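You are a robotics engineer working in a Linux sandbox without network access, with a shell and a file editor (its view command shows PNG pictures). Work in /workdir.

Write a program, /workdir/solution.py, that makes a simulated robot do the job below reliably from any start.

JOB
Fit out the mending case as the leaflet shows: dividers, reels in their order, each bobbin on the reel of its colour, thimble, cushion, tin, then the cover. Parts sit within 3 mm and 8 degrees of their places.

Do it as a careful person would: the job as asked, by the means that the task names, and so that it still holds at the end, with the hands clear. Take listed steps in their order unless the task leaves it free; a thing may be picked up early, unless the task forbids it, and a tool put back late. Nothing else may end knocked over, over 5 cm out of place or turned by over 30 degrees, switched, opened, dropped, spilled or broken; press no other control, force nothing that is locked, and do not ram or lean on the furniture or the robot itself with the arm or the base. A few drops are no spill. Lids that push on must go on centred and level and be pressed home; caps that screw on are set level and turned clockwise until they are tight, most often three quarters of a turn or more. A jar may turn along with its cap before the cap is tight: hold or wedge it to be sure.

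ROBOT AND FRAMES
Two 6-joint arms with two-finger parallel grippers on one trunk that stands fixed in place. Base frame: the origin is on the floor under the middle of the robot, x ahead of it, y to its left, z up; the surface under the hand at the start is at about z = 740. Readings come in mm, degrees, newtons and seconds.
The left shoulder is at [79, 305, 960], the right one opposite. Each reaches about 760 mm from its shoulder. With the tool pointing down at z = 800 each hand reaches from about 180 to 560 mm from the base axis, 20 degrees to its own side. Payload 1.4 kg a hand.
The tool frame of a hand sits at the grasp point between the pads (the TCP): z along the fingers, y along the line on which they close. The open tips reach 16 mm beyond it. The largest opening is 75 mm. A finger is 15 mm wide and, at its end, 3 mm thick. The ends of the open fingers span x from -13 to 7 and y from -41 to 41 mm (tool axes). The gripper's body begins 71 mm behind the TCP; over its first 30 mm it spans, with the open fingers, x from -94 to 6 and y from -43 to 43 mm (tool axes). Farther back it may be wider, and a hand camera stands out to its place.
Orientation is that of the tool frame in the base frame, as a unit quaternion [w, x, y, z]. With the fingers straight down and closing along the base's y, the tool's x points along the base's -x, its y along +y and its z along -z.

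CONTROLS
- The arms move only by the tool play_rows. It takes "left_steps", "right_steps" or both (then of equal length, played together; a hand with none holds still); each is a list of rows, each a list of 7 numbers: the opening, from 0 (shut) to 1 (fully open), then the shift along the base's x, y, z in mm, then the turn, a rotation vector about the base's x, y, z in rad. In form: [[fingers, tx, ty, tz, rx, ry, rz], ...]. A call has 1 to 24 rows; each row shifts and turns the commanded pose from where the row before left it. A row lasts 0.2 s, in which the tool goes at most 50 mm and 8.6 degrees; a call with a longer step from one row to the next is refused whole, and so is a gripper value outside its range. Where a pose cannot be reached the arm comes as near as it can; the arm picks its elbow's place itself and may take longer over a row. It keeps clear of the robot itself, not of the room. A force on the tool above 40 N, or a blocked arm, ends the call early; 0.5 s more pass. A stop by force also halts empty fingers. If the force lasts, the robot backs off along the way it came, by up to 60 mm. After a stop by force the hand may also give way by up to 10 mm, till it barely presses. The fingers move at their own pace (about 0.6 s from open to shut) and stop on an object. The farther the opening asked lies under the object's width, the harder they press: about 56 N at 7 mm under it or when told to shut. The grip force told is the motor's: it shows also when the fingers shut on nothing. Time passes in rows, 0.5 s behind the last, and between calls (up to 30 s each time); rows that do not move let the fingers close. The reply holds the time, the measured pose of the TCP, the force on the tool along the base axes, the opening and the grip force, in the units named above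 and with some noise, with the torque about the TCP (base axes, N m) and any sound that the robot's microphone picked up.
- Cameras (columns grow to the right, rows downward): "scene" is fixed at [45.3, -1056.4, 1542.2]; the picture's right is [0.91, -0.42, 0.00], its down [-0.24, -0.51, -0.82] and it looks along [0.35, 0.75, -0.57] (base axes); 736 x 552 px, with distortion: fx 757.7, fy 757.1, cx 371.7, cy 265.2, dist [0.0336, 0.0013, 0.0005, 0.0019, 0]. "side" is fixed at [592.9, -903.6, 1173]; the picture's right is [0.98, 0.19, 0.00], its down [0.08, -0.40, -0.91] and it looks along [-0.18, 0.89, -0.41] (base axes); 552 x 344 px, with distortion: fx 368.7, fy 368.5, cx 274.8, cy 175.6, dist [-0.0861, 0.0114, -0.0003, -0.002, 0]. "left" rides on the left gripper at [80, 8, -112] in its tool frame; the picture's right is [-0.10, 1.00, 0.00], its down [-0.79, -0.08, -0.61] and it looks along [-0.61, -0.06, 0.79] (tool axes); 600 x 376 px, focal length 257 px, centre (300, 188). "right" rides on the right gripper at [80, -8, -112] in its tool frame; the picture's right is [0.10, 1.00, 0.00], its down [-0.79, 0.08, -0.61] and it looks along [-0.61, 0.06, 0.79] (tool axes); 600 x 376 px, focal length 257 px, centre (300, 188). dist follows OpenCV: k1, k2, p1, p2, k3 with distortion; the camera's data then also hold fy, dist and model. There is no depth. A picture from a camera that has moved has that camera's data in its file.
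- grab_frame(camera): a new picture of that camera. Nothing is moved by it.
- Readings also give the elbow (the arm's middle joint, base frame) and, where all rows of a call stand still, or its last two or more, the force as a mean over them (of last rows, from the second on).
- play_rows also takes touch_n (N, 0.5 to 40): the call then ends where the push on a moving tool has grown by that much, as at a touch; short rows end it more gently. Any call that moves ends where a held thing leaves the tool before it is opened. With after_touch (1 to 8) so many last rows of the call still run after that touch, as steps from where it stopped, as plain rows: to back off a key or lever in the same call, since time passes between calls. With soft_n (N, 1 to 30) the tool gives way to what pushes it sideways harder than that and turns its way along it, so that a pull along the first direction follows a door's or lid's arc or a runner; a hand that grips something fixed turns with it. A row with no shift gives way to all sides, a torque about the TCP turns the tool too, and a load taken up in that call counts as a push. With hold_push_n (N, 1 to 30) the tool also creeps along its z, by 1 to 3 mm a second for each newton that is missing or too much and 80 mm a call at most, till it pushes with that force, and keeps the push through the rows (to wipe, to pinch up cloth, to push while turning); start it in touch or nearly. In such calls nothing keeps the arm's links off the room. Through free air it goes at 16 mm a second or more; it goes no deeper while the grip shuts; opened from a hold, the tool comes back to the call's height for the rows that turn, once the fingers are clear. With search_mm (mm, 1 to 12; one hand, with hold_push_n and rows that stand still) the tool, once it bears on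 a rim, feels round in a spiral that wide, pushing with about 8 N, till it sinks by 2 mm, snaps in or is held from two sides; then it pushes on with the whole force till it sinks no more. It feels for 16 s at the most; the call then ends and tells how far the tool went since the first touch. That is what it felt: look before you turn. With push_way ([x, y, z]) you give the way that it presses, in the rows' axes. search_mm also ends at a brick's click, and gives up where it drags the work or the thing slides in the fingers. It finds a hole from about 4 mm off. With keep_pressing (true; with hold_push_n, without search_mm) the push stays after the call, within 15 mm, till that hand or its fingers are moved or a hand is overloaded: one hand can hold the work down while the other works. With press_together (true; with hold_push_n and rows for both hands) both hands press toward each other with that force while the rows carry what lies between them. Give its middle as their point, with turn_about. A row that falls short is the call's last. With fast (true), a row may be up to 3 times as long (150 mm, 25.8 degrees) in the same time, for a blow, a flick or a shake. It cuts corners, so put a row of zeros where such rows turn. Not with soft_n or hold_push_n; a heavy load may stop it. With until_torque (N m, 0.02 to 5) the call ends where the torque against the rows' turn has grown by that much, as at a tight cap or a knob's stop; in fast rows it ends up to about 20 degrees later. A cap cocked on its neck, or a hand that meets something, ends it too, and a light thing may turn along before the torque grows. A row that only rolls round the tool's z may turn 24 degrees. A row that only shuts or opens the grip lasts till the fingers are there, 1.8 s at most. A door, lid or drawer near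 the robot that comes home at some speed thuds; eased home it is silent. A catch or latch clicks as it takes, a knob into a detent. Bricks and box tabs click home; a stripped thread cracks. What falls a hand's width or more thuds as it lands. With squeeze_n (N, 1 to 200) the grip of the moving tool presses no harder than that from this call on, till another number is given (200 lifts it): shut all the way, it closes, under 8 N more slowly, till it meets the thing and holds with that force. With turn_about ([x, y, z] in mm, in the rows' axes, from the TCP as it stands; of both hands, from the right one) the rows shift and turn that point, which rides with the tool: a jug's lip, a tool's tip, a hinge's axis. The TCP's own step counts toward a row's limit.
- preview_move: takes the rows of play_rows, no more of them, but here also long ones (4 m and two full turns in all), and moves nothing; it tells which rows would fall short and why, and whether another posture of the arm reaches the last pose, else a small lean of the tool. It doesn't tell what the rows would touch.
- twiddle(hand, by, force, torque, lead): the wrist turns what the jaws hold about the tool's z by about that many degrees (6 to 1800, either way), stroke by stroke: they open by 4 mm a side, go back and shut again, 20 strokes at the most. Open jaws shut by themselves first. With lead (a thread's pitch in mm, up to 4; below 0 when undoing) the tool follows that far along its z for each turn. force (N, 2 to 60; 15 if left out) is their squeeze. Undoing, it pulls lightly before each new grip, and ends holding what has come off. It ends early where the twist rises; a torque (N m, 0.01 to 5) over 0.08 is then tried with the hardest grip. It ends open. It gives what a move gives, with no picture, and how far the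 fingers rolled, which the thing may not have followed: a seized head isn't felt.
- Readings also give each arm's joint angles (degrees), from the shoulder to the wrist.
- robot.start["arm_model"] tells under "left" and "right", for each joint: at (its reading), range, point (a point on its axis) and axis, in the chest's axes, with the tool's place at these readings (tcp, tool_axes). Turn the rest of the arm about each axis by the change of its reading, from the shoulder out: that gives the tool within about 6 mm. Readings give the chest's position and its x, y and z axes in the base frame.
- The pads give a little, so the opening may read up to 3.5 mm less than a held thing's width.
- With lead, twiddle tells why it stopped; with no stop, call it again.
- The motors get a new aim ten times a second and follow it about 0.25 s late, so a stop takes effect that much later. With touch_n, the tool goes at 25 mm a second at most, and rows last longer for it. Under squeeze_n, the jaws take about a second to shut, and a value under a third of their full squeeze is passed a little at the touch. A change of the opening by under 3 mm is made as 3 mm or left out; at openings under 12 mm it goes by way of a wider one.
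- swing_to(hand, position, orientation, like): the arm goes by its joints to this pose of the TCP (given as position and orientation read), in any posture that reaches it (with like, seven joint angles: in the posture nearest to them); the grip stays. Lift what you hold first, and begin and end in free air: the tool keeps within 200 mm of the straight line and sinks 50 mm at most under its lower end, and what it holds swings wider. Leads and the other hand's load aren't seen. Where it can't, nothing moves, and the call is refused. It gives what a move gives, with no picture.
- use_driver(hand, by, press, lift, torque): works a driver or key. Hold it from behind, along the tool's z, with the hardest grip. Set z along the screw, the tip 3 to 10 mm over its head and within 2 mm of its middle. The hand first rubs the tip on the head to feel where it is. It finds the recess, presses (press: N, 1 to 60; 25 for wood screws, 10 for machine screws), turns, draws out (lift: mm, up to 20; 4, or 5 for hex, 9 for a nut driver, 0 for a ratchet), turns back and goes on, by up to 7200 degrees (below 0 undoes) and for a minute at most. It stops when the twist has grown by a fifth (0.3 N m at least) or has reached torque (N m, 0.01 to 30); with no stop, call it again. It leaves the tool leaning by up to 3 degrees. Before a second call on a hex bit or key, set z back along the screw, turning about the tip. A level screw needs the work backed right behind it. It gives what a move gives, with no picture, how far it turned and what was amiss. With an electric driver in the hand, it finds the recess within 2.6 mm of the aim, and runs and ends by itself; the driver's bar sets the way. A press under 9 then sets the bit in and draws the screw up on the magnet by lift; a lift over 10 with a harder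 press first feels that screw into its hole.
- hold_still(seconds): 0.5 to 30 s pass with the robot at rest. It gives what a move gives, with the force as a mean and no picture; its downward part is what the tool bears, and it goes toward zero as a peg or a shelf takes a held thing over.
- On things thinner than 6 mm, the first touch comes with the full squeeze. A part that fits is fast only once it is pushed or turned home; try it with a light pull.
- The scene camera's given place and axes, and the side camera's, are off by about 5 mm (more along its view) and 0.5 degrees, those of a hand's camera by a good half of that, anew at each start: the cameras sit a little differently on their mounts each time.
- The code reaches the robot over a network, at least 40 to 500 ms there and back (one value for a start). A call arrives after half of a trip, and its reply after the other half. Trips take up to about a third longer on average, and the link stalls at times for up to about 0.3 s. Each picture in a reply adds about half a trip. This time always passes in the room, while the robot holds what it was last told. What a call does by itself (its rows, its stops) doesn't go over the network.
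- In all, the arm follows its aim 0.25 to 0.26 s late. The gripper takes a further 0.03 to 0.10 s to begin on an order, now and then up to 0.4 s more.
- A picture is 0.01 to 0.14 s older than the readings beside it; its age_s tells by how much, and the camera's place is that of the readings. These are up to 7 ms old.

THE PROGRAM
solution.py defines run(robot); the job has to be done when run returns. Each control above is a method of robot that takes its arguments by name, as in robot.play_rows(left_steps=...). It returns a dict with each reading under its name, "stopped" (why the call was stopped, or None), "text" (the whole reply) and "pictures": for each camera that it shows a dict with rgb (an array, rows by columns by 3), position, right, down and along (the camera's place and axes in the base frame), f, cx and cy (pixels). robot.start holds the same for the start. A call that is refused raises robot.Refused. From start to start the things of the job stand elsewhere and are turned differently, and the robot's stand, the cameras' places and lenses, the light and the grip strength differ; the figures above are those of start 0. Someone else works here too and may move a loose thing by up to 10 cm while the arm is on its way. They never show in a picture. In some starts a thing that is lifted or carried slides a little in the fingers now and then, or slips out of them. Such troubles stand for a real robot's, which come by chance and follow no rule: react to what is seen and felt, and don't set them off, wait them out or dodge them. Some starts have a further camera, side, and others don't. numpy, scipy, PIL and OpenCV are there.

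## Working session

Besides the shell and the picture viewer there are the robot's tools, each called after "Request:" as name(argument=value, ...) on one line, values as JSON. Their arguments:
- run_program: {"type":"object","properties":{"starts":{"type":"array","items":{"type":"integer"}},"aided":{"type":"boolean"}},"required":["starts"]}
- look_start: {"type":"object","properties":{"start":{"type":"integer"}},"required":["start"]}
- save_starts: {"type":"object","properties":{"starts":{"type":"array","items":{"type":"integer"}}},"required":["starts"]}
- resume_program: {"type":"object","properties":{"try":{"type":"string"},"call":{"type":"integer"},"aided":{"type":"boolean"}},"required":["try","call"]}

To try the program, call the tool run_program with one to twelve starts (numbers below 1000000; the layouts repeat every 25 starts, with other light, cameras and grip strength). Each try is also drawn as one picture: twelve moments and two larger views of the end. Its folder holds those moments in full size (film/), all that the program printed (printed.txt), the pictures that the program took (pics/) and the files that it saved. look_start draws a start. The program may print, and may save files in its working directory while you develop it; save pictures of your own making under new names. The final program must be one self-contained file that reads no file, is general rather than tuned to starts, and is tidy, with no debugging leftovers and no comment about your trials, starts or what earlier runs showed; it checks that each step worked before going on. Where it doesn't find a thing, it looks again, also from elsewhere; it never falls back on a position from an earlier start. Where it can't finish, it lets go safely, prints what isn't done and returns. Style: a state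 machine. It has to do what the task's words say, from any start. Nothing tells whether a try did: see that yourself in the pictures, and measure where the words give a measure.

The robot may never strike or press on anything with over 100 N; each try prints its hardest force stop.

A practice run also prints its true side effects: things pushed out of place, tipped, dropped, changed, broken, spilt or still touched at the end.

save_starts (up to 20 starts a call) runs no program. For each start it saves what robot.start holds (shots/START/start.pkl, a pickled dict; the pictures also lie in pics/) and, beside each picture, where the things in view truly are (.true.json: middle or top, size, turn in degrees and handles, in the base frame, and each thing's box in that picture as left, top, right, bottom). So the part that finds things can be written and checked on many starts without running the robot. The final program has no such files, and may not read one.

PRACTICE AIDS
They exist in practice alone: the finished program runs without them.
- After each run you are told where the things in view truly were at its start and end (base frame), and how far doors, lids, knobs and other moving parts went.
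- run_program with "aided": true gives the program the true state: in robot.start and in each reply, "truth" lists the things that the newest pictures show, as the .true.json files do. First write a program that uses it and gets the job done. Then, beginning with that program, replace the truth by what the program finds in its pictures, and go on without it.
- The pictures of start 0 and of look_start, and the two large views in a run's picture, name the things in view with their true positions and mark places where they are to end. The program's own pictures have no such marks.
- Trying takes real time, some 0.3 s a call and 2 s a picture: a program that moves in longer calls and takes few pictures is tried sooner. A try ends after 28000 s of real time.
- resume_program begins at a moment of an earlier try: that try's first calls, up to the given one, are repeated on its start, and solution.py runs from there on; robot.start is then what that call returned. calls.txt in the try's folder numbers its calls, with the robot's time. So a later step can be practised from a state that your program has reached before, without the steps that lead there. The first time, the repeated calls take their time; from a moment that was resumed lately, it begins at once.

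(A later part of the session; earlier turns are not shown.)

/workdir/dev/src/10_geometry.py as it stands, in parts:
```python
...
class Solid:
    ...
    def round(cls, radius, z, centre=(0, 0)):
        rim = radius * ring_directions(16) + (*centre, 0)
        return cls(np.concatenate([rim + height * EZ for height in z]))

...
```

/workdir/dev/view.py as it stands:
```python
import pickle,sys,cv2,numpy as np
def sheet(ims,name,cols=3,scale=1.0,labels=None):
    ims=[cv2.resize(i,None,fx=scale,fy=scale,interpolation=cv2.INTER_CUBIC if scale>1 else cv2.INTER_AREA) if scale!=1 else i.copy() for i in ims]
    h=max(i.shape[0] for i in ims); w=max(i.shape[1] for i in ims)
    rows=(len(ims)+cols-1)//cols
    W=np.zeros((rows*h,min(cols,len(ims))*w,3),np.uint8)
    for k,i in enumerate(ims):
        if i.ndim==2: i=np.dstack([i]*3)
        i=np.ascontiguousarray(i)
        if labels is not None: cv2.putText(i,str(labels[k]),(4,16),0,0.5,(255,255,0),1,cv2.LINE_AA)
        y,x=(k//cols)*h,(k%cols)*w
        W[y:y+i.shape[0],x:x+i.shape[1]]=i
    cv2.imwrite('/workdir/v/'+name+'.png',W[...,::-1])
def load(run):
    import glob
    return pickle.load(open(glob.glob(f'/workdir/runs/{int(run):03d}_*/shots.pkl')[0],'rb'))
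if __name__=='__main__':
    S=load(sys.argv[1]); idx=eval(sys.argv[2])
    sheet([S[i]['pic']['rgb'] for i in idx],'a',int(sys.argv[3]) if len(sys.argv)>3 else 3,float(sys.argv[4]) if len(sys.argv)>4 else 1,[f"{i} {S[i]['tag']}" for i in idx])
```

```bash
cd /workdir/dev/src; cat 30_models* 35_hand* 40_kin* 45_search*
```

```text
# ---------------------------------------------------------------- the things, in mm

UP, OUT, IN, DOWN = (0, 1), (1, 0), (-1, 0), (0, -1)


def around_middle(half_x, half_y):
    return (-half_x, half_x), (-half_y, half_y)


# The case: x along its length, y toward the spindles, z up from the table.
FLOOR, RIM, SPINDLE_TOP = 8.0, 32.0, 62.0
CASE = Model(
    [rectangle(*around_middle(120, 64), RIM, OUT, BRIGHT, (UP, IN)),
     rectangle(*around_middle(124.5, 68.3), RIM, IN, LIT_WOOD, (UP, (-1, 0.3))),
     rectangle(*around_middle(130.6, 74.6), 7.7, IN, WOODY, (UP, IN)),
     rectangle(*around_middle(130.8, 74.7), 2.0, UP, WOODY, (OUT,)),
     rectangle((70.2, 109.9), (-55.1, -11.2), 10.4, IN, CRIMSON, (UP, IN), 3),
     *(circle((x, -33.1, 14.7), radius, inward, BRIGHT, (UP, (-inward[0], 0.3)))
       for x, radius, inward in ((-30, 24.65, IN), (-30, 22.4, OUT),
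                                 (30, 21.15, IN), (30, 18.9, OUT)))],
    [*(Solid.box(x, y, (0, RIM - 1)) for x, y in (
        ((-125, 125), (-69, -64.5)), ((-125, 125), (64.5, 69)),
        ((-125, -120.5), (-69, 69)), ((120.5, 125), (-69, 69)))),
     Solid.box(*around_middle(129.5, 73.5), (0, FLOOR - 1)),
     *(Solid.round(2.5, (FLOOR, SPINDLE_TOP), (x, 33)) for x in (-90, -30, 30, 90))])

# A divider: x along its length, z up from its lower edge. The rack's origin is under the long one.
DIVIDER_HEIGHT, RACK_PLATE, RACK_PITCH = 24.0, 6.0, 40.0


def divider(half_length, notches):
    ends = np.sort([-half_length, half_length, *np.add.outer(notches, (-3.7, 3.7)).ravel()])
    edges = [rectangle(span, (-2.25, 2.25), DIVIDER_HEIGHT, IN, BRIGHT, (UP,), 3)
             for span in ends.reshape(-1, 2)]
    return Model(edges, [Solid.box(*around_middle(half_length - 0.5, 1.5), (0, 23))])


LONG_DIVIDER, SHORT_DIVIDER = divider(119.7, (-60, 0, 60)), divider(63.7, ())
RACK = Model([rectangle((-100.3, 100.3), (-140.2, 20.2), 5.0, IN, ANY_CHANGE, (UP, IN))])


def far_rim(radius, z, colour):
    return circle((0, 0, z), radius, IN, colour, (UP, IN), 48)


def near_rim(radius, z, colour):
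    return circle((0, 0, z), radius, IN, colour, (UP, OUT), 48)


def band(radius, z, colour):
    return circle((0, 0, z), radius, UP, colour, (OUT,), 48)


def bore(z):
    return circle((0, 0, z), 3.0, OUT, BRIGHT, (UP,), 16)


REEL = Model([far_rim(14.45, 38, BRIGHT), bore(38), band(14.3, 35, BRIGHT), band(13.4, 3.3, -BRIGHT)],
             flanks=[((13.4, 4), (13.4, 26), ANY_CHANGE)])
BOBBIN = Model([far_rim(10.4, 12, ANY_CHANGE), near_rim(10.4, 12, BRIGHT), bore(12),
                band(10.4, 0.2, ANY_CHANGE)])
THIMBLE = Model([far_rim(7.7, 23, BRIGHT), near_rim(7.7, 23, BRIGHT)])
CUSHION = Model([far_rim(17.5, 41, PINK), near_rim(17.5, 41, BRIGHT)])
TIN = Model([far_rim(16.2, 46, ANY_CHANGE), near_rim(16.2, 46, ANY_CHANGE), band(17, 35.5, -YELLOW),
             band(17, 30.2, YELLOW), band(17, 10.2, -YELLOW), band(17, 1.0, YELLOW)])

COVER_HEIGHT, KNOB_TOP = 62.0, 80.0
COVER = Model([rectangle(*around_middle(130, 74.3), COVER_HEIGHT, IN, BRIGHT, (UP, IN)),
               rectangle(*around_middle(130, 74), 0, UP, BRIGHT, (OUT,)),
               rectangle(*around_middle(128, 72.3), 0, UP, BRIGHT, (IN,)),
               far_rim(12.5, KNOB_TOP, BRIGHT)])
# ---------------------------------------------------------------- the hand, in its tool frame

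FULL_OPENING, FINGERTIP = 75.0, 16.0
FINGER_SECTIONS = ((16, -6, 3), (0, -21, 5), (-30, -46, 15), (-55, -95, 29), (-72, -95, 29))
FINGERS = [[Solid([(x, side * y, z) for z, back, thickness in sections
                   for x in (back, 7.5) for y in (0, thickness)])
            for sections in (FINGER_SECTIONS[:3], FINGER_SECTIONS[2:])] for side in (-1, 1)]
PALM = Solid.box((-96, 12), (-58, 58), (-105, -55))
WRIST_BODY = [Solid.round(36, (-135, -100), (-44, 0)), Solid.round(84, (-205, -130), (-44, 0)),
              Solid.round(50, (-280, -205), (-44, 0)), Solid.box((-10, 80), (-14, 14), (-135, -108)),
              Solid.box((66, 104), (-22, 22), (-140, -102))]
FINGER_POINTS = [np.concatenate([tip.surface(5), root.surface(11)]) for tip, root in FINGERS]
BODY_POINTS = np.concatenate([solid.surface(18) for solid in (PALM, *WRIST_BODY)])


def hand_solids(opening):
    return [PALM] + [solid.at(pose(side * opening / 2 * EY))
                     for side, finger in zip((-1, 1), FINGERS) for solid in finger]


def hand_points(opening):
    return np.concatenate([BODY_POINTS, *(finger + side * opening / 2 * EY
                                          for side, finger in zip((-1, 1), FINGER_POINTS))])


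def finger_outline():
    """The edges of the open fingers as the hand's own camera sees them."""
    outer = ((10, 2.37), (5, 3.28), (0, 4.2), (-10, 5.78), (-20, 9.21), (-30, 13.56),
             (-40, 17.7), (-50, 21.82))
    inner = ((8, -13.59), (3, -18.11), (-4, -22.8), (-12, -27.78), (-20, -32.86), (-30, -39.21))
    edges = []
    for side in (-1, 1):
        pad = np.array([1.8, side * FULL_OPENING / 2, -1.5])
        for corners, inward, step in (
                ([(6, side * y, z) for z, y in outer], -side * EY, 2.1),
                ([(x, 0, z) for z, x in inner], EX, 2.1),
                ([(6, side * y, 12.95) for y in (0.8, 2.0)], -EZ, 0.4)):
            edges += [line(pad + a, pad + b, inward, -BRIGHT, (-EZ,), step)
                      for a, b in itertools.pairwise(corners)]
    return Model(edges)
# ---------------------------------------------------------------- kinematics and calibration

UPPER_ARM, FOREARM, FOREARM_BEND, WRIST = 264.0, 252.2, 13.76, 74.0
WRIST_TO_TCP = np.array([44.0, 0.0, 166.3])
JOINT_RANGE = np.array([(-110, 110), (-25, 110), (30, 168), (-86, 86), (-84, 84), (-115, 115)])
LONGEST_STRETCH = 507.0

# What an arm's errors are expected to be and how widely they vary: the zeros of its six joints,
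# the pose of its stand, the pose of its gripper, and five ways in which it sags.
USUAL_ERRORS = np.r_[np.zeros(18), 0.35, 1.0, 0.9, 0.0, 0.0]
ERROR_SPREAD = np.r_[[2.0] * 6, 0.7, 1.0, 0.7, 5, 5, 5, [0.4] * 3, [1.5] * 3, 0.4, 0.5, 0.5, 2, 2]


class Kinematics:
    """One arm's geometry as its motors read it, and the errors by which it truly differs."""

    def __init__(self, sign):
        self.shoulder = np.array([60.0, 300.0 * sign, 960.0])
        self.errors = USUAL_ERRORS.copy()

    def forward(self, joints):
        swing, lift, elbow, pitch, lean, roll = np.moveaxis(joints, -1, 0)
        wrist = 20 * EX + sum(length * turn(EY, angle)[..., 2] for length, angle in (
            (UPPER_ARM, lift), (FOREARM, lift + elbow - FOREARM_BEND),
            (WRIST, lift + elbow + pitch)))
        rotation = turn(EY, lift + elbow + pitch) @ turn(EX, lean) @ turn(EZ, roll)
        stand = pose(self.shoulder, turn(EZ, swing))
        return stand @ pose(wrist + rotation @ WRIST_TO_TCP, rotation)

    def inverse(self, reading):
        """The joint angles for a pose as it is read, and how far the arm is stretched there."""
        rotation = reading[..., :3, :3]
        wrist = reading[..., :3, 3] - rotation @ WRIST_TO_TCP - self.shoulder
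        swing = bearing(wrist)
        hand = Rotation.from_matrix(turn(EZ, -swing) @ rotation).as_euler("YXZ")
        pitch, lean, roll = np.moveaxis(hand, -1, 0)
        out = norm(wrist[..., :2], axis=-1) - 20 - WRIST * np.sin(pitch)
        up = wrist[..., 2] - WRIST * np.cos(pitch)
        stretch = np.hypot(out, up)
        cosine = (stretch ** 2 - UPPER_ARM ** 2 - FOREARM ** 2) / (2 * UPPER_ARM * FOREARM)
        bend = np.arccos(np.clip(cosine, -1, 1))
        lift = np.arctan2(out, up) - np.arctan2(FOREARM * np.sin(bend),
                                                UPPER_ARM + FOREARM * np.cos(bend))
        elbow = bend + np.radians(FOREARM_BEND)
        rest = np.degrees([lift, elbow, pitch % (2 * np.pi) - lift - elbow, lean, roll])
        return np.stack([swing, *rest], -1), stretch

    def true_pose(self, joints, errors=None):
        errors = self.errors if errors is None else errors
        _, lift, elbow, pitch, lean, _ = np.radians(np.moveaxis(joints, -1, 0))
        forearm, hand = np.sin(lift + elbow - np.radians(FOREARM_BEND)) - 1, lift + elbow + pitch
        sag, none = errors[18:], np.zeros_like(lift)
        sag = np.stack([none, sag[0] * np.sin(lift) + sag[3] * forearm, sag[4] * forearm,
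                        sag[1] * np.sin(hand), sag[2] * np.sin(lean) * np.cos(hand), none], -1)
        stand = pose(self.shoulder) @ from_twist(errors[6:12]) @ pose(-self.shoulder)
        return stand @ self.forward(joints + errors[:6] + sag) @ from_twist(errors[12:18])

    def truth_for(self, reading):
        joints, _ = self.inverse(reading)
        return self.true_pose(joints) @ inv(self.forward(joints)) @ reading

    def reading_for(self, target):
        reading = target
        for _ in range(4):
            reading = reading @ inv(self.truth_for(reading)) @ target
        return reading

    def slack(self, target):
        """How far inside its limits the arm is at a true pose (degrees, or mm of stretch)."""
        joints, stretch = self.inverse(self.reading_for(target))
        inside = np.minimum(joints - JOINT_RANGE[:, 0], JOINT_RANGE[:, 1] - joints).min(-1)
        return np.minimum(inside, LONGEST_STRETCH - stretch)


class Calibration:
    """Finds both arms' errors from what their cameras saw of things that stood still."""

    def __init__(self, arms):
        self.arms, self.landmarks, self.sightings = arms, [], []

    def new_landmark(self, frame):
        self.landmarks.append([*frame[:2, 3], yaw_of(frame)])
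        return len(self.landmarks) - 1

    def add(self, landmark, arm, picture, fit):
        tool = inv(fit.pose) @ picture.camera @ inv(arm.mount)
        back = tool[:3, :3].T
        lever = np.radians(np.cross(np.eye(3), tool[:3, 3])).T
        carry = np.block([[back, np.zeros((3, 3))], [back @ lever, back]])
        scatter = 0.5 * carry @ inv(fit.information + 1e-4 * np.eye(6)) @ carry.T
        scatter += np.diag([0.15] * 3 + [0.6] * 3) ** 2
        whiten = inv(np.linalg.cholesky(scatter))
        self.sightings.append((self.arms.index(arm), landmark, picture.joints, tool, whiten))

    def solve(self):
        which, landmark, joints, tool, whiten = map(np.array, zip(*self.sightings))
        split = len(self.arms) * len(USUAL_ERRORS)

        def misfit(values):
            errors, marks = values[:split].reshape(len(self.arms), -1), values[split:]
            x, y, yaw = marks.reshape(-1, 3)[landmark].T
            seen = pose(np.c_[x, y, np.full(len(x), TABLE)], turn(EZ, yaw)) @ tool
            for k, arm in enumerate(self.arms):
                own = which == k
                if own.any():
                    seen[own] = inv(arm.kinematics.true_pose(joints[own], errors[k])) @ seen[own]
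            off = np.einsum("nij,nj->ni", whiten, to_twist(seen))
            off /= (1 + (off ** 2).sum(1, keepdims=True) / 20) ** 0.4
            return np.r_[off.ravel(), ((errors - USUAL_ERRORS) / ERROR_SPREAD).ravel()]

        start = np.concatenate([*(arm.kinematics.errors for arm in self.arms), *self.landmarks])
        values = least_squares(misfit, start, x_scale="jac", max_nfev=15, ftol=1e-3).x
        for arm, errors in zip(self.arms, np.split(values[:split], len(self.arms))):
            arm.kinematics.errors = errors
        self.landmarks = list(values[split:].reshape(-1, 3))
# ---------------------------------------------------------------- searching the table

CELL = 3.0
GRID = np.stack(np.meshgrid(np.arange(130, 990, CELL), np.arange(-690, 690, CELL), [TABLE],
                            indexing="ij"), -1)[:, :, 0]


def table_grey(picture):
    """The table's colour, from the middle of the table."""
    points = GRID[::3, ::3].reshape(-1, 3)
    points = points[(np.abs(points[:, :2] - (500, 0)) < (110, 450)).all(1)]
    pixels = picture.project(points[picture.shows(points)])
    colours = picture.sample(pixels[None, pixels[:, 1] < 140])[0]
    grey = np.ones(3)
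    for tolerance in (0.3, 0.1, 0.04):
        scaled = colours / grey
        grey = np.median(colours[np.ptp(scaled, axis=1) < tolerance * scaled.mean(1)], 0)
    return grey


def shades(colours):
    """Warmth, greenness and brightness, each as a logarithm that is 0 on the table."""
    red, green, blue = np.moveaxis(np.log(np.maximum(colours, 0.06)), -1, 0)
    return red - blue, green - (red + blue) / 2, (red + green + blue) / 3


def wood_map(picture):
    warmth, _, brightness = shades(picture.smooth)
    return np.clip((warmth - 0.17) / 0.1, -1, 1) * (brightness > -1.8)


def top_view(picture, image, height=0.0, others=()):
    """An image of that picture seen from above, at a height over the table; 0 where hidden."""
    image = np.where(picture.mask([*picture.hand, *others], 3), 0, image).astype(np.float32)
    pixels = picture.project(GRID + height * EZ).clip(-9, 9999).astype(np.float32)
    return cv2.remap(image, pixels[..., 0], pixels[..., 1], cv2.INTER_LINEAR)


def peaks(score, count, apart):
    """The grid cells with the highest scores that lie that far apart."""
    score, cells = score.copy(), []
    for _ in range(count):
        cell = np.unravel_index(np.argmax(score), score.shape)
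        if score[cell] > 0:
            cells.append(cell)
            score[norm(GRID - GRID[cell], axis=2) < apart] = 0
    return cells


def find_rectangles(view, half_x, half_y, count=3, yaws=np.arange(-90, 90, 6)):
    """The poses at which a top view is high within a rectangle and low around it."""
    steps = int((np.hypot(half_x, half_y) + 30) / CELL)
    offsets = CELL * np.stack(np.mgrid[-steps:steps + 1, -steps:steps + 1], -1)
    scores = []
    for yaw in yaws:
        outside = (np.abs(offsets @ turn(EZ, yaw)[:2, :2]) - (half_x, half_y)).max(2)
        inner, border = outside < 0, (outside > 6) & (outside < 28)
        kernel = inner / inner.sum() - 0.8 * border / border.sum()
        scores.append(cv2.filter2D(view, -1, kernel, borderType=cv2.BORDER_CONSTANT))
    scores = np.array(scores)
    return [standing(*GRID[cell][:2], yaws[np.argmax(scores[:, cell[0], cell[1]])])
            for cell in peaks(scores.max(0), count, 45)]


def either_way(frames):
    return [frame @ standing(0, 0, yaw, 0) for frame in frames for yaw in (0, 180)]


def find_case(picture, model, slant):
    """Look for the case all over a picture whose camera pose may be off by slant degrees."""
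    guesses = either_way(find_rectangles(top_view(picture, wood_map(picture), 16), 133, 78))
    spread = (slant, slant, 5, 15, 15, 3 * slant)
    fits = sorted((Fit([picture], model, guess, spread, (20, 12, 8, 4, 2)) for guess in guesses),
                  key=lambda fit: -fit.count)
    if not fits or fits[0].support < 0.7 or fits[0].count < 80:
        return None
    other_way = Fit([picture], model, either_way([fits[0].pose])[1], spread, (3, 2))
    return fits[0] if other_way.support < fits[0].support - 0.06 else None
```

```bash
cd /workdir/dev; cat src/50_arm*; cat lib.py exp1.py exp2.py rec.py
```

```text
# ---------------------------------------------------------------- the arms

ROWS_PER_CALL, ROW_SHIFT, ROW_TURN = 24, 46.0, 8.0


class Setback(Exception):
    """A step did not go as planned."""


class Link:
    """The robot, with its newest readings."""

    def __init__(self, robot):
        self.robot, self.readings = robot, robot.start

    def call(self, control, **arguments):
        self.readings = getattr(self.robot, control)(**arguments)
        return self.readings


class Arm:
    """An arm with its gripper and camera. Poses are true ones unless they are called readings."""

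    def __init__(self, link, side):
        self.link, self.side = link, side
        self.sign = 1 if side == "left" else -1
        self.kinematics = Kinematics(self.sign)
        self.opening = FULL_OPENING
        self.load = np.zeros((0, 3))
        self.rest = pointing_down((250, 450 * self.sign, 950), 35 * self.sign)
        self.grey = None
        view = link.readings["pictures"][side]
        axes = Rotation.from_matrix(np.transpose([view["right"], view["down"], view["along"]]))
        self.mount = inv(self.reading) @ pose(view["position"], axes.as_matrix())

    def sensed(self, name):
        return np.array(self.link.readings[f"{self.side}_{name}"], float)

    @property
    def reading(self):
        w, x, y, z = self.sensed("orientation")
        return pose(self.sensed("position"), Rotation.from_quat([x, y, z, w]).as_matrix())

    @property
    def tool(self):
        return self.kinematics.truth_for(self.reading)

    @property
    def width(self):
        return float(self.sensed("width"))

    def find_fingers(self, view):
        """Set the camera's place on the hand by where it sees the open fingers."""
        picture = Picture(view, self.mount, np.median(view["rgb"][60:150], (0, 1)), [])
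        fit = Fit([picture], finger_outline(), np.eye(4), (0.2, 0.2, 0.2, 3, 3, 3), (10, 6, 3, 2))
        if fit.support > 0.6:
            self.mount = inv(fit.pose) @ self.mount
        return fit.support > 0.6

    def look(self):
        self.link.call("hold_still", seconds=0.5)
        view = self.link.robot.grab_frame(camera=self.side)["pictures"][self.side]
        tool, (joints, _) = self.tool, self.kinematics.inverse(self.reading)
        if self.grey is None:
            self.grey = table_grey(Picture(view, tool @ self.mount, 1.0, []))
        hand = placed(hand_solids(self.width), tool)
        return Picture(view, tool @ self.mount, self.grey, hand, joints)

    def play(self, steps, **options):
        """Play steps (turn in degrees, shift); False if something stopped the arm."""
        rows = [[self.opening / FULL_OPENING, *step[3:].tolist(), *np.radians(step[:3]).tolist()]
                for step in np.atleast_2d(steps)]
        for first in range(0, len(rows), ROWS_PER_CALL):
            options[f"{self.side}_steps"] = rows[first:first + ROWS_PER_CALL]
            if self.link.call("play_rows", **options)["stopped"]:
                return False
        return True

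    def follow(self, readings, **options):
        readings = np.concatenate([[self.reading], readings])
        return self.play(difference(readings[:-1], readings[1:]), **options)

    def glide(self, target, step=ROW_SHIFT, **options):
        """Go straight to the target, in steps no longer than that."""
        way = difference(self.tool, target)
        count = int(max(norm(way[3:]) / step, norm(way[:3]) / ROW_TURN * 1.1)) + 1
        path = straight(self.tool, target, count)
        return self.follow(self.kinematics.reading_for(path), **options)

    def arc(self, start, end):
        """The readings on the way from one pose to another with every joint turning evenly."""
        ends = self.kinematics.reading_for(np.array([start, end]))
        (first, last), _ = self.kinematics.inverse(ends)
        for count in itertools.count(1):
            path = self.kinematics.forward(np.linspace(first, last, count + 1))
            steps = difference(path[:-1], path[1:])
            if (norm(steps[:, 3:], axis=1).max() < ROW_SHIFT
                    and norm(steps[:, :3], axis=1).max() < ROW_TURN):
                return path[1:]

    def room(self, tools, obstacles, opening=None):
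        """How much room the hand and its load have at each of these poses."""
        points = hand_points(self.opening if opening is None else opening)
        return clearance(tools, np.concatenate([points, self.load]), obstacles)

    def raised(self, tool, rise):
        """The pose so much higher, and nearer to the shoulder where the reach demands it."""
        inward = unit((self.kinematics.shoulder - tool[:3, 3]) * (1, 1, 0))
        poses = shifted(tool, rise * EZ + np.outer(np.arange(0, rise + 1, 5), inward))
        return poses[np.argmax(np.minimum(self.kinematics.slack(poses), 0))]

    def route(self, target, obstacles):
        """The readings on the lowest way to the target that keeps clear of the obstacles."""
        start = self.tool
        needed = min(18, *(self.room([start, target], obstacles) - 1.5))
        middle = pointing_down((330, 230 * self.sign, 940), 0, 10)
        rises = sorted(itertools.product(range(0, 151, 30), repeat=2), key=sum)
        for by_way_of, (first, last) in itertools.product(([], [middle]), rises):
            stops = [self.raised(start, first), *by_way_of, self.raised(target, last)]
            legs = [self.arc(*pair) for pair in itertools.pairwise(stops)]
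            if first:
                legs.insert(0, self.kinematics.reading_for(straight(start, stops[0], first // 30)))
            if last:
                legs.append(self.kinematics.reading_for(straight(stops[-1], target, last // 30)))
            path = np.concatenate(legs)
            tools = np.concatenate([[start], self.kinematics.truth_for(path)])
            if all(self.room(straight(a, b, 3), obstacles).min() >= needed
                   for a, b in itertools.pairwise(tools)):
                return path
        raise Setback(f"the {self.side} hand has no free way")

    def travel(self, target, obstacles):
        if not self.follow(self.route(target, obstacles)):
            raise Setback(f"the {self.side} hand was stopped on its way")

    def viewpoint(self, point, obstacles, swivel=0.0, tilt=0.0, distance=260.0):
        """The pose nearest to the wished one that shows the point above the fingertips."""
        wishes = np.array(list(itertools.product(range(-30, 31, 15), range(-10, 46, 5),
                                                 range(0, 301, 20))))
        wishes = wishes[np.argsort(np.abs(wishes - (0, tilt, 0)) @ (0.7, 1, 0.3), kind="stable")]
        yaws = bearing(point - self.kinematics.shoulder) + swivel + wishes[:, 0]
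        ahead = self.mount[:3, 3] + np.outer(distance + wishes[:, 2], turn(EY, -15) @ EZ)
        tools = pointing_down(point, yaws, wishes[:, 1]) @ pose(-ahead)
        for tool in tools[self.kinematics.slack(tools) > 3]:
            if self.room(tool, obstacles)[0] > 20:
                return tool
        raise Setback(f"the {self.side} hand has nowhere to look from")

    def settle(self, target, shift=0.4, twist=0.25, tries=5):
        """Make up for the joints' friction until the tool is that near the target."""
        for _ in range(tries):
            off = difference(self.tool, target)
            if norm(off[3:]) < shift and norm(off[:3]) < twist:
                return True
            self.glide(target, 10)
        return False

    def set_jaws(self, opening, **options):
        self.opening = float(np.clip(opening, 0, FULL_OPENING))
        self.play(np.zeros(6), **options)
import glob as _g,os as _o
for _f in sorted(_g.glob('/workdir/dev/src/*.py')): exec(compile(open(_f).read(),_f,'exec'))
import pickle
from view import sheet,load
np.set_printoptions(precision=2,suppress=True,linewidth=200)
def campose(p):
    R=np.array([p['right'],p['down'],p['along']]).T
    return pose(p['position'],Rotation.from_matrix(R).as_matrix())
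def overlay(pic,items,scale=2,box=None,gain=110):
    """items: (model,frame,colour[,others])"""
    if box is None: box=(0,0,*pic.size)
    x0,y0,x1,y1=[int(v) for v in box]; x0=max(x0,0); y0=max(y0,0)
    img=cv2.resize(np.clip(pic.rgb[y0:y1,x0:x1]*gain,0,255).astype(np.uint8),None,fx=scale,fy=scale,interpolation=cv2.INTER_CUBIC)
    for model,frame,col,*o in items:
        if isinstance(model,np.ndarray): P=apply(frame,model)
        else:
            e=model.edges_seen_from(apply(inv(frame),pic.eye)); P=apply(frame,e[:,0]); P=P[pic.shows(P,*o)]
        for u in (pic.project(P)-[x0,y0]+.5)*scale-.5:
            if np.abs(u).max()<1e4: cv2.circle(img,(int(u[0]*16),int(u[1]*16)),14,col,-1,cv2.LINE_AA,4)
    return img
def around(pic,point,r=45):
    u=pic.project(np.array(point,float)); u=np.clip(u,r,pic.size-r); return (*(u-r),*(u+r))
def param_fit(builder,G,keys,obs,reaches=(4,3,2,2,1.5),faint=.05,prior=.02):
    """obs: list of [pictures, pose, spread]; edges index must be stable under parameter changes"""
    G=dict(G); G0=dict(G)
    for reach in reaches:
        m=builder(G); data=[]
        for o in obs:
            o.append(o[1]) if len(o)==3 else None
            o[1]=Fit(o[0],m,o[1],o[2],(reach,),faint=faint).pose
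            d=[]
            for p in o[0]:
                eye=apply(inv(o[1]),p.eye); e=m.edges_seen_from(eye); e=e[p.shows(apply(o[1],e[:,0]))]
                if not len(e): continue
                u,n,s,_=find_edges(p,e,o[1],reach); k=s>faint/2
                dP=[]
                for key in keys:
                    g=dict(G); g[key]+=.01; m2=builder(g); m2.solids=[]; e2=m2.edges_seen_from(eye)
                    j=np.argmin(norm(e[:,None,0]-e2[None,:,0],axis=2)+norm(e[:,None,2]-e2[None,:,2],axis=2),1); x=(e2[j,0]-e[:,0])/.01; x[norm(x,axis=1)>5]=0; dP.append(x[k])
                d.append((p,e[k,0],u[k],n[k],np.minimum(1,s[k]/3/faint),np.array(dP)))
            data.append(d)
        def f(v):
            r=[(np.array([G[k]-G0[k] for k in keys])+v[:len(keys)])*prior]
            for i,(o,d) in enumerate(zip(obs,data)):
                T=o[1]@from_twist(v[len(keys)+6*i:][:6]); r.append(.3*to_twist(inv(o[3])@T)/o[2])
                for p,P,u,n,w,dP in d: r.append(((p.project(apply(T,P+np.tensordot(v[:len(keys)],dP,1)))-u)*n).sum(1)*w)
            return np.concatenate(r)
        s=least_squares(f,np.zeros(len(keys)+6*len(obs)),loss='cauchy',f_scale=max(.4,reach/5),x_scale='jac',max_nfev=12)
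        for k,x in zip(keys,s.x): G[k]+=x
        for i,o in enumerate(obs): o[1]=o[1]@from_twist(s.x[len(keys)+6*i:][:6])
    print('median',np.median(np.abs(s.fun)).round(3),{k:round(float(G[k]),2) for k in keys})
    return G
from lib import *
from rec import Recorder
class X:
    def __init__(s,robot,first=0):
        s.robot=Recorder(robot,first); s.link=Link(s.robot); s.f=open('log.txt','w')
    def log(s,*a): print(s.robot.n,*a,file=s.f,flush=True)
    def begin(s):
        s.L,s.R=Arm(s.link,'left'),Arm(s.link,'right')
        for a in(s.L,s.R): s.log(a.find_fingers(s.robot.start['pictures'][a.side]))
        s.T=s.robot.start['truth']; c=[t for t in s.T if t['name']=='mending case'][0]; s.case=standing(*c['centre'][:2],c['yaw']); s.c0=s.case
        s.cal=Calibration([s.L,s.R]); s.cal.new_landmark(s.case)
        s.park(s.L)
        for a in(s.R,s.L):
            az=bearing(s.case[:3,3]-a.kinematics.shoulder)
            for k,(yaw,back,z,tilt) in enumerate([(az,30,900,5),(az+60,0,880,0),(az-60,0,880,0),(az-30,90,900,20),(az+30,60,860,20),(az,0,850,10)]):
                P=pointing_down(s.case[:3,3]*(1,1,0)+z*EZ-back*turn(EZ,yaw)@EX,yaw,tilt)
                while a.kinematics.slack(P)<0: P=shifted(P,-10*turn(EZ,az)@EX)
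                a.swing(P); p=a.look()
                f=Fit([p],CASE,s.case,[3,3,3,15,15,10],(25,20,12,8,4,2)); s.log(a.side,f.support,f.count,difference(s.case,f.pose))
                if f.support>.75: s.cal.add(0,a,p,f); s.cal.solve(); s.case=standing(*s.cal.landmarks[0])
            s.park(a)
    def park(s,a):
        if a.tool[2,3]<850: a.glide(shifted(a.tool,(870-a.tool[2,3])*EZ))
        a.swing(pointing_down((240,440*a.sign,950),30*a.sign))
    def truth(s,name,k=0):
        t=[t for t in s.T if t['name']==name][k]
        return s.case@inv(s.c0)@standing(*t['centre'][:2],t['yaw'],t['foot_top_z'][0])
    def save(s,name):
        d={k:v for k,v in s.__dict__.items() if k not in('robot','f')}; r=s.link.robot; s.link.robot=None; d['n']=s.robot.n
        pickle.dump(d,open(name+'.ck','wb')); s.link.robot=r; s.log('CHECKPOINT',name)
    def restore(s,path):
        d=pickle.load(open(path,'rb')); s.robot.n=d.pop('n'); s.__dict__.update(d); s.link.robot=s.robot
    def st(s,a,tag,ref=None):
        s.log(tag,(a.tool[:3,3] if ref is None else difference(ref,a.tool)),'F',a.sensed('ft_force'),'w',a.width,s.link.readings['stopped'] or '')
def run(robot):
    x=X(robot); x.begin(); x.save('cal')
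    a=x.R
    for P in (pointing_down((380,-330,790),0),pointing_down((560,-260,790),5,20)):
        a.swing(shifted(P,80*EZ)); a.set_jaws(20); a.glide(P); x.st(a,'arrive',P)
        for k in range(2): x.link.call('hold_still',seconds=.5); x.st(a,'still',P)
        for k in range(4): a.glide(P); x.st(a,'settle',P)
        for d in ([.5,0,0],[.5,0,0],[-.5,0,0],[-.5,0,0],[0,.5,0],[0,.5,0],[0,-.5,0],[0,-.5,0]): a.play(np.r_[0,0,0,d]); x.st(a,f'step {d}',P)
        for k in range(3): a.play([np.r_[0,0,0,0,0,-2.5]]*2); x.st(a,'down5',P)
        a.play([np.r_[0,0,0,0,0,-2]]*14,touch_n=3); x.st(a,'touch3'); x.log(x.link.readings['text'][:400])
        a.play([np.r_[0,0,0,0,0,-1]]*8,touch_n=5); x.st(a,'touch5')
        for k in range(4): a.play(np.r_[0,0,0,0,0,-1.5]); x.st(a,'press')
        for k in range(8): a.play(np.r_[0,0,0,0,0,1.5]); x.st(a,'unpress')
        a.glide(shifted(P,80*EZ))
    a.set_jaws(75); x.park(a)
from exp1 import *
ROBOT=[Solid.box((-200,168),(-435,435),(785,852)),*(Solid.round(55,(850,1000),(60,y)) for y in(-300,300))]
UNKNOWN=[*ROBOT,Solid.box((150,1000),(-700,700),(700,830)),Solid.box((0,400),(-700,700),(0,400)).at(pose((575,0,TABLE),turn(EY,30)))]
def run(robot):
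    x=X(robot); x.L,x.R=Arm(x.link,'left'),Arm(x.link,'right'); arms=(x.L,x.R); x.T=robot.start.get('truth')
    for a in arms: x.log(a.find_fingers(robot.start['pictures'][a.side]))
    x.cal=Calibration(list(arms)); x.case=None; x.pics=[]
    def look(a,tag):
        p=a.look(); x.pics.append((x.robot.n,a.side,tag)); return p
    x.L.travel(x.L.rest,UNKNOWN)
    for a in(x.R,x.L):
        a.travel(a.viewpoint(np.array([520,0,TABLE]),UNKNOWN,0,10,340),UNKNOWN)
        for k,view in enumerate([None,(0,5,260),(55,0,260),(25,25,280),(-25,25,280),(-55,0,260),(0,30,380)]):
            if view: a.travel(a.viewpoint(x.case[:3,3],UNKNOWN,*view),UNKNOWN)
            p=look(a,'cal'); t=time.process_time(); f=None
            if k>1:
                f=Fit([p],CASE,x.case,[1,1,1,5,5,4],(12,8,4,2))
                if f.support<.7 or f.count<80: x.log('lost',f.support,f.count); f=None
            f=f or find_case(p,CASE,3 if k<2 else 1)
            if f is None: x.log(a.side,'none'); continue
            if x.case is None or norm(difference(x.case,f.pose)[3:5])>(40 if k==0 else 15): mark=x.cal.new_landmark(f.pose); x.log('new landmark',f.pose[:3,3],yaw_of(f.pose))
            else: x.log(a.side,round(f.support,2),f.count,difference(x.case,f.pose))
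            x.cal.add(mark,a,p,f); x.cal.solve(); x.case=standing(*x.cal.landmarks[mark])
        for i,px in enumerate((660,480,300)):
            for py in (100,290,480)[::(-1)**i]:
                a.travel(a.viewpoint(np.array([px,py*a.sign,TABLE]),UNKNOWN,0,(15,5,0)[i],280),UNKNOWN); look(a,'survey')
        a.travel(a.rest,UNKNOWN)
    x.log(x.cal.landmarks,'cpu',time.process_time()); x.save('survey')
import time
"""dev recorder / replayer"""
import pickle,os,glob,time,cv2,numpy as np
class Recorder:
    def __init__(s,robot,first=0):
        s._r=robot; s.start=robot.start; s.Refused=robot.Refused; s.n=first; s._f=open('calls.pkl','wb'); s._put('start',{},robot.start); s.truth=robot.start.get('truth')
    def _put(s,name,kw,r):
        r=dict(r)
        if r.get('pictures'): r['pictures']={c:{**p,'rgb':cv2.imencode('.png',np.asarray(p['rgb']),[cv2.IMWRITE_PNG_COMPRESSION,1])[1]} for c,p in r['pictures'].items()}
        pickle.dump((s.n,name,kw,r),s._f); s._f.flush()
    def __getattr__(s,name):
        if name.startswith('_'): raise AttributeError(name)
        def f(**kw):
            s.n+=1
            try: r=getattr(s._r,name)(**kw)
            except s.Refused as e: s._put(name,kw,{'refused':str(e)}); raise
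            s._put(name,kw,r)
            if r.get('truth'): s.truth=r['truth']
            return r
        return f
def rundir(run): return glob.glob(f'/workdir/runs/{int(run):03d}_*')[0] if str(run).isdigit() else '/workdir/runs/'+run
def calls(run):
    out=[]
    with open(rundir(run)+'/calls.pkl','rb') as f:
        while True:
            try: out.append(pickle.load(f))
            except (EOFError,pickle.UnpicklingError): return out
def decode(r):
    r=dict(r)
    if r.get('pictures'): r['pictures']={c:{**p,'rgb':cv2.imdecode(p['rgb'],1)} for c,p in r['pictures'].items()}
    return r
class End(BaseException): pass
class Replay:
    class Refused(Exception): pass
    def __init__(s,run,stop=10**9,after=None):
        s.c=calls(run); s.i=0 if after is None else after-s.c[0][0]; s.start=decode(s.c[s.i][3]); s.n=s.c[s.i][0]; s.stop=stop; s.truth=s.start.get('truth')
    def __getattr__(s,name):
        if name.startswith('_'): raise AttributeError(name)
        def f(**kw):
            s.i+=1
            if s.i>=len(s.c) or s.c[s.i][0]>s.stop: raise End('end')
            s.n,nm,k,r=s.c[s.i]
            if nm!=name: raise End(f'diverged at {s.n}: wanted {name}, logged {nm}')
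            if 'refused' in r: raise s.Refused(r['refused'])
            if r.get('truth'): s.truth=r['truth']
            return decode(r)
        return f
```

```bash
cd /workdir/dev; cat view.py pics.py s2.py cal.py; ls ../runs/009_start0 ../runs/009_start0/pics | head -40; cat ../runs/009_start0/log.txt; python3 -c "
import json
for t in json.load(open('/workdir/shots/0/pics/000_scene.true.json')) if False else []: print(t)
"; ls /workdir/shots/0 /workdir/shots/0/pics
```

```text
import pickle,sys,cv2,numpy as np
def sheet(ims,name,cols=3,scale=1.0,labels=None):
    ims=[cv2.resize(i,None,fx=scale,fy=scale,interpolation=cv2.INTER_CUBIC if scale>1 else cv2.INTER_AREA) if scale!=1 else i.copy() for i in ims]
    h=max(i.shape[0] for i in ims); w=max(i.shape[1] for i in ims)
    rows=(len(ims)+cols-1)//cols
    W=np.zeros((rows*h,min(cols,len(ims))*w,3),np.uint8)
    for k,i in enumerate(ims):
        if i.ndim==2: i=np.dstack([i]*3)
        i=np.ascontiguousarray(i)
        if labels is not None: cv2.putText(i,str(labels[k]),(4,16),0,0.5,(255,255,0),1,cv2.LINE_AA)
        y,x=(k//cols)*h,(k%cols)*w
        W[y:y+i.shape[0],x:x+i.shape[1]]=i
    cv2.imwrite('/workdir/v/'+name+'.png',W[...,::-1])
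def load(run):
    import glob
    return pickle.load(open(glob.glob(f'/workdir/runs/{int(run):03d}_*/shots.pkl')[0],'rb'))
if __name__=='__main__':
    S=load(sys.argv[1]); idx=eval(sys.argv[2])
    sheet([S[i]['pic']['rgb'] for i in idx],'a',int(sys.argv[3]) if len(sys.argv)>3 else 3,float(sys.argv[4]) if len(sys.argv)>4 else 1,[f"{i} {S[i]['tag']}" for i in idx])
import sys,glob,cv2
from view import sheet
from rec import rundir
d=rundir(sys.argv[1]); want=eval(sys.argv[2]); fs=sorted(glob.glob(d+'/pics/*.png'),key=lambda f:int(f.split('/')[-1].split('_')[0]))
fs=[f for f in fs if int(f.split('/')[-1].split('_')[0]) in want]
box=eval(sys.argv[5]) if len(sys.argv)>5 else (0,0,600,290)
sheet([cv2.imread(f)[box[1]:box[3],box[0]:box[2],::-1] for f in fs],'a',int(sys.argv[3]) if len(sys.argv)>3 else 3,float(sys.argv[4]) if len(sys.argv)>4 else 1,[f.split('/')[-1][:-4] for f in fs])
from cal import *
import os
arms=setup(2); S4=load(4); S7=load(7); S=S4+S7
if os.path.exists('s2.pkl'):
    e,C=pickle.load(open('s2.pkl','rb'))
    for a,x in zip(arms.values(),e): a.kinematics.errors=x
else:
  C=standing(430,22,-91)
  for it in range(3):
    cal=Calibration(list(arms.values())); cal.new_landmark(C)
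    for s in S:
        if s['cam'] not in arms or (it==0 and s['tag']!='case'): continue
        a=arms[s['cam']]; p=a.pic(s)
        f=Fit([p],CASE,C,[3,3,3,15,15,10] if it==0 else [.5,.5,.5,3,3,3],(25,20,12,8,4,2) if it==0 else (6,3,2))
        if f.support>.75 and f.count>80: cal.add(0,a,p,f)
    cal.solve(); C=standing(*cal.landmarks[0]); r=residuals(cal); print(len(r),np.sqrt((r**2).mean(0)),cal.landmarks)
  pickle.dump(([a.kinematics.errors for a in arms.values()],C),open('s2.pkl','wb'))
P7=[arms[s['cam']].pic(s) for s in S7]
if __name__=='__main__':
    print([(i,s['tag'],s['cam']) for i,s in enumerate(S4)])
    sheet([S7[i]['pic']['rgb'][:290] for i in (29,30,31,33,35,36)],'a',2,1.6,(29,30,31,33,35,36))
from lib import *
from kin import read_pose
class A:
    def __init__(s,side):
        s.side=side; g=1 if side=='left' else -1
        s.kinematics=Kinematics(g); s.given=pose((80,8*g,-111.5-.5*g),Rotation.from_euler('ZYX',[90+5.6*g,0,-37.73],degrees=True).as_matrix()); s.mount=s.given
        s.grey=np.array([105,108,105.])
    def pic(s,shot,use='tool'):
        read=read_pose(shot['read'],s.side) if use=='tool' else campose(shot['pic'])@inv(s.given)
        T=s.kinematics.truth_for(read)
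        p=Picture(shot['pic'],T@s.mount,s.grey,placed(hand_solids(shot['read'][s.side+'_width']),T)); p.joints=s.kinematics.inverse(read)[0]; p.tool=T
        return p
    def fingers(s,start):
        d=start['pictures'][s.side]
        f=Fit([Picture(d,s.given,np.median(d['rgb'][60:150],(0,1)),[])],finger_outline(),np.eye(4),[.2,.2,.2,3,3,3],(10,6,3,2))
        s.mount=inv(f.pose)@s.given; return f
def setup(st):
    arms={k:A(k) for k in('left','right')}; start=pickle.load(open(f'/workdir/shots/{st}/start.pkl','rb'))
    for a in arms.values(): a.fingers(start)
    return arms
def residuals(cal):
    return np.array([to_twist(inv(cal.arms[w].kinematics.true_pose(j))@standing(*cal.landmarks[l])@t) for w,l,j,t,_ in cal.sightings])
if __name__=='__main__':
    import time
    out=pickle.load(open('kin6.pkl','rb'))
    for st,(C,D) in out.items():
        S=pickle.load(open(f'../runs/006_start{st}/shots.pkl','rb'))
        for use in('tool','cam'):
            arms=setup(st); cal=Calibration(list(arms.values())); cal.new_landmark(C)
            for d in D:
                s=[s for s in S if np.abs(campose(s['pic'])-d['camread']).max()<.05][0]; a=arms[s['cam']]; p=a.pic(s,use)
                f=Fit([p],CASE,p.camera@d['M'],[1,1,1,5,5,5],(3,2)); cal.add(0,a,p,f)
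            t=time.time(); cal.solve(); r=residuals(cal); w=np.array([s[0] for s in cal.sightings])
            print(st,use,round(time.time()-t,1),np.sqrt((r[w==0]**2).mean(0)),np.sqrt((r[w==1]**2).mean(0)),cal.landmarks,C[:2,3])
        for a in arms.values(): print(a.kinematics.errors)
../runs/009_start0:
calls.pkl
calls.txt
film
film.png
log.txt
pics
printed.txt
solution.py
survey.ck

../runs/009_start0/pics:
000_left.json
000_left.png
000_right.json
000_right.png
000_scene.json
000_scene.png
000_side.json
000_side.png
004_right.json
004_right.png
008_right.json
008_right.png
011_right.json
011_right.png
015_right.json
015_right.png
018_right.json
018_right.png
022_right.json
022_right.png
025_right.json
025_right.png
029_right.json
029_right.png
032_right.json
032_right.png
036_right.json
036_right.png
0 True
0 True
4 new landmark [572.68 -58.74 740.51] 179.87379494477014
7 right 0.88 287.4227553474685 [-0.43  0.13  0.05 -2.82  1.2  -0.53]
10 right 0.95 339.95875666730853 [-0.24 -0.   -0.31  0.74 -2.33  0.73]
13 right 0.92 353.0870888351399 [-0.14  0.03  0.1  -0.11  0.95  0.75]
16 right 0.96 322.386095642672 [-0.42  0.13  0.15 -0.74  0.34  0.9 ]
19 right 0.87 327.0139002586079 [-0.08 -0.14  0.07  0.48 -0.4  -0.33]
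22 right 0.88 326.29844162229057 [-0.01  0.13 -0.36  0.8  -1.08 -0.66]
53 left 0.95 399.1118524768642 [  2.79   1.29  -1.97  -2.07   0.3  -12.41]
56 left 0.89 308.6200386018413 [ 0.29  0.15 -0.13 -1.64 -2.03  0.76]
59 left 0.79 275.36398425048753 [ 0.    0.34 -0.1   0.79  1.71  1.24]
62 left 0.83 283.6820766261883 [ 0.04 -0.27 -0.04 -0.36 -0.54  1.14]
65 left 0.9 347.9152630617579 [ 0.06  0.23 -0.02  0.59  1.99  0.54]
68 left 0.95 348.07757230331765 [ 0.07  0.06 -0.09 -0.05  0.11 -0.09]
71 left 0.95 323.540177433028 [-0.27 -0.13  0.09  1.32 -0.37  0.29]
99 [array([574.31, -54.32, 177.86])] cpu 6.305742039
99 CHECKPOINT survey
/workdir/shots/0:
pics
start.pkl

/workdir/shots/0/pics:
000_left.json
000_left.png
000_left.true.json
000_right.json
000_right.png
000_right.true.json
000_scene.json
000_scene.png
000_scene.true.json
000_side.json
000_side.png
000_side.true.json
```

View /workdir/start0/pics/000_scene.png

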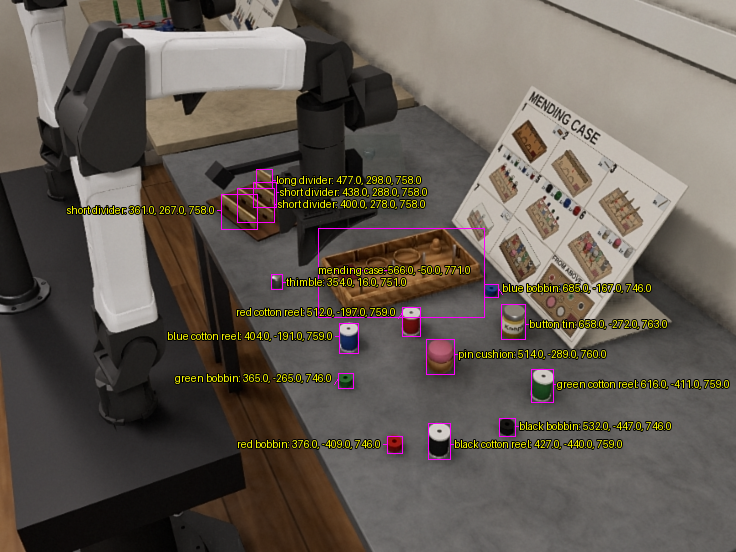

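```bash
cd /workdir/dev; cat > lay2.py <<'E'
import json,numpy as np
def truth(s):
    T={}
    for c in ('scene','side','left','right'):
        try: d=json.load(open(f'/workdir/shots/{s}/pics/000_{c}.true.json'))
        except FileNotFoundError: continue
        for t in (d if isinstance(d,list) else d.get('things',d)):
            T[(t['name'],*np.round(t['centre'][:2]))]=t
    return list(T.values())
if __name__=='__main__':
    print(truth(0)[0])
    for s in range(25):
        T=truth(s); c=[t for t in T if t['name']=='mending case'][0]; l=[t for t in T if t['name']=='long divider']
        near=[(t['name'][:8],*[int(v) for v in t['centre'][:2]]) for t in T if 'divider' not in t['name'] and 'case' not in t['name'] and t['centre'][1]>-130]
        print(s,len(T),[int(v) for v in c['centre'][:2]],int(c['yaw']),'| rack',[(int(t['centre'][0]),int(t['centre'][1]),int(t['yaw'])) for t in l],near)
E
python3 lay2.py
```

```text
{'name': 'mending case', 'centre': [566.0, -50.0, 771.0], 'size': [261.0, 149.0, 62.0], 'yaw': 179.0, 'tilt': 0, 'foot_top_z': [740.0, 802.0], 'box': [333, 149, 444, 260]}
0 16 [566, -50] 179 | rack [(477, 298, -75)] [('thimble', 354, 16)]
1 16 [492, 13] 94 | rack [(463, 334, -91)] [('red bobb', 367, -40), ('blue bob', 639, -94), ('black co', 326, 46)]
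2 16 [430, 22] -91 | rack [(371, 305, -105)] [('red cott', 318, 16), ('black bo', 259, 7), ('thimble', 275, -45)]
3 16 [503, 145] -88 | rack [(480, 460, -56)] [('red cott', 656, 201), ('green co', 458, -86), ('green bo', 646, 50), ('black co', 350, 68), ('thimble', 389, 196), ('button t', 341, 138)]
4 16 [665, 64] -33 | rack [(551, 340, -98)] [('black co', 470, -38), ('black bo', 450, 103)]
5 16 [571, 159] -177 | rack [(473, 406, -100)] [('red bobb', 641, 19), ('blue cot', 442, 23), ('blue bob', 392, 91), ('black co', 392, 176), ('black bo', 529, -22), ('thimble', 347, 227), ('pin cush', 573, -103)]
6 16 [534, 111] 4 | rack [(534, 323, -110)] [('blue cot', 343, -93), ('blue bob', 286, -41), ('green bo', 475, -53), ('black co', 422, -72), ('thimble', 322, 183), ('button t', 355, 134)]
7 16 [478, 118] -17 | rack [(395, 390, -94)] [('blue bob', 278, -19), ('green bo', 388, -28), ('black co', 495, -28)]
8 16 [618, 136] 4 | rack [(506, 367, -95)] [('red cott', 442, -112), ('green bo', 376, 5), ('black co', 545, -41), ('black bo', 658, -26), ('thimble', 345, 166), ('button t', 465, 9)]
9 16 [499, 97] 5 | rack [(433, 388, -86)] [('red bobb', 317, 69), ('blue cot', 373, -77), ('green bo', 581, -47), ('black co', 481, -25), ('thimble', 281, 245), ('pin cush', 297, 141)]
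10 16 [606, 48] 102 | rack [(516, 424, -86)] [('pin cush', 459, 79)]
11 16 [621, -10] 97 | rack [(504, 316, -95)] [('red bobb', 373, -33), ('thimble', 495, -8)]
12 16 [588, 84] -81 | rack [(516, 444, -93)] [('blue cot', 745, 190), ('blue bob', 453, -11), ('black co', 613, -100), ('black bo', 376, 14), ('thimble', 426, -67), ('button t', 499, -96)]
13 16 [489, 109] -5 | rack [(480, 471, -86)] [('red bobb', 439, -58), ('blue cot', 650, -31), ('green bo', 552, -39), ('black co', 311, 79), ('black bo', 426, -5), ('thimble', 443, 299)]
14 16 [566, 100] 130 | rack [(470, 437, -71)] [('red cott', 319, 23), ('green bo', 358, -104)]
15 16 [516, 144] 23 | rack [(537, 418, -101)] [('red cott', 505, -90), ('red bobb', 577, -56), ('blue cot', 661, -47), ('thimble', 466, -18)]
16 16 [540, 110] 132 | rack [(484, 412, -96)] [('blue cot', 356, 234), ('blue bob', 364, -122), ('green co', 316, -50), ('black bo', 557, -126)]
17 16 [692, -33] 82 | rack [(596, 308, -122)] [('green bo', 544, 34), ('button t', 473, -78)]
18 16 [503, 130] 90 | rack [(516, 403, -88)] [('red bobb', 597, -126), ('blue cot', 639, -8), ('green bo', 389, 222), ('black co', 646, 80), ('black bo', 362, 38), ('thimble', 608, -76)]
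19 16 [607, 112] 19 | rack [(520, 421, -95)] [('red bobb', 624, -54), ('blue cot', 731, -104), ('thimble', 426, 269), ('pin cush', 414, 135), ('button t', 501, -121)]
20 16 [526, -9] -88 | rack [(423, 289, -71)] [('blue cot', 371, -116), ('green bo', 279, -27), ('black co', 388, -24), ('black bo', 318, -103)]
21 16 [500, 74] -78 | rack [(525, 379, -81)] [('blue cot', 573, -121), ('green bo', 345, 126), ('pin cush', 685, -7), ('button t', 678, -88)]
22 16 [525, 58] -66 | rack [(419, 372, -80)] [('black bo', 551, -119), ('pin cush', 353, 154)]
23 16 [501, 99] -4 | rack [(473, 396, -93)] [('blue cot', 684, -126), ('green bo', 711, 42), ('black co', 488, -63), ('pin cush', 545, -125)]
24 16 [453, 32] -84 | rack [(413, 357, -76)] [('red cott', 298, -37), ('green bo', 320, -82), ('black co', 258, 35), ('black bo', 597, 83), ('pin cush', 594, -109)]
```

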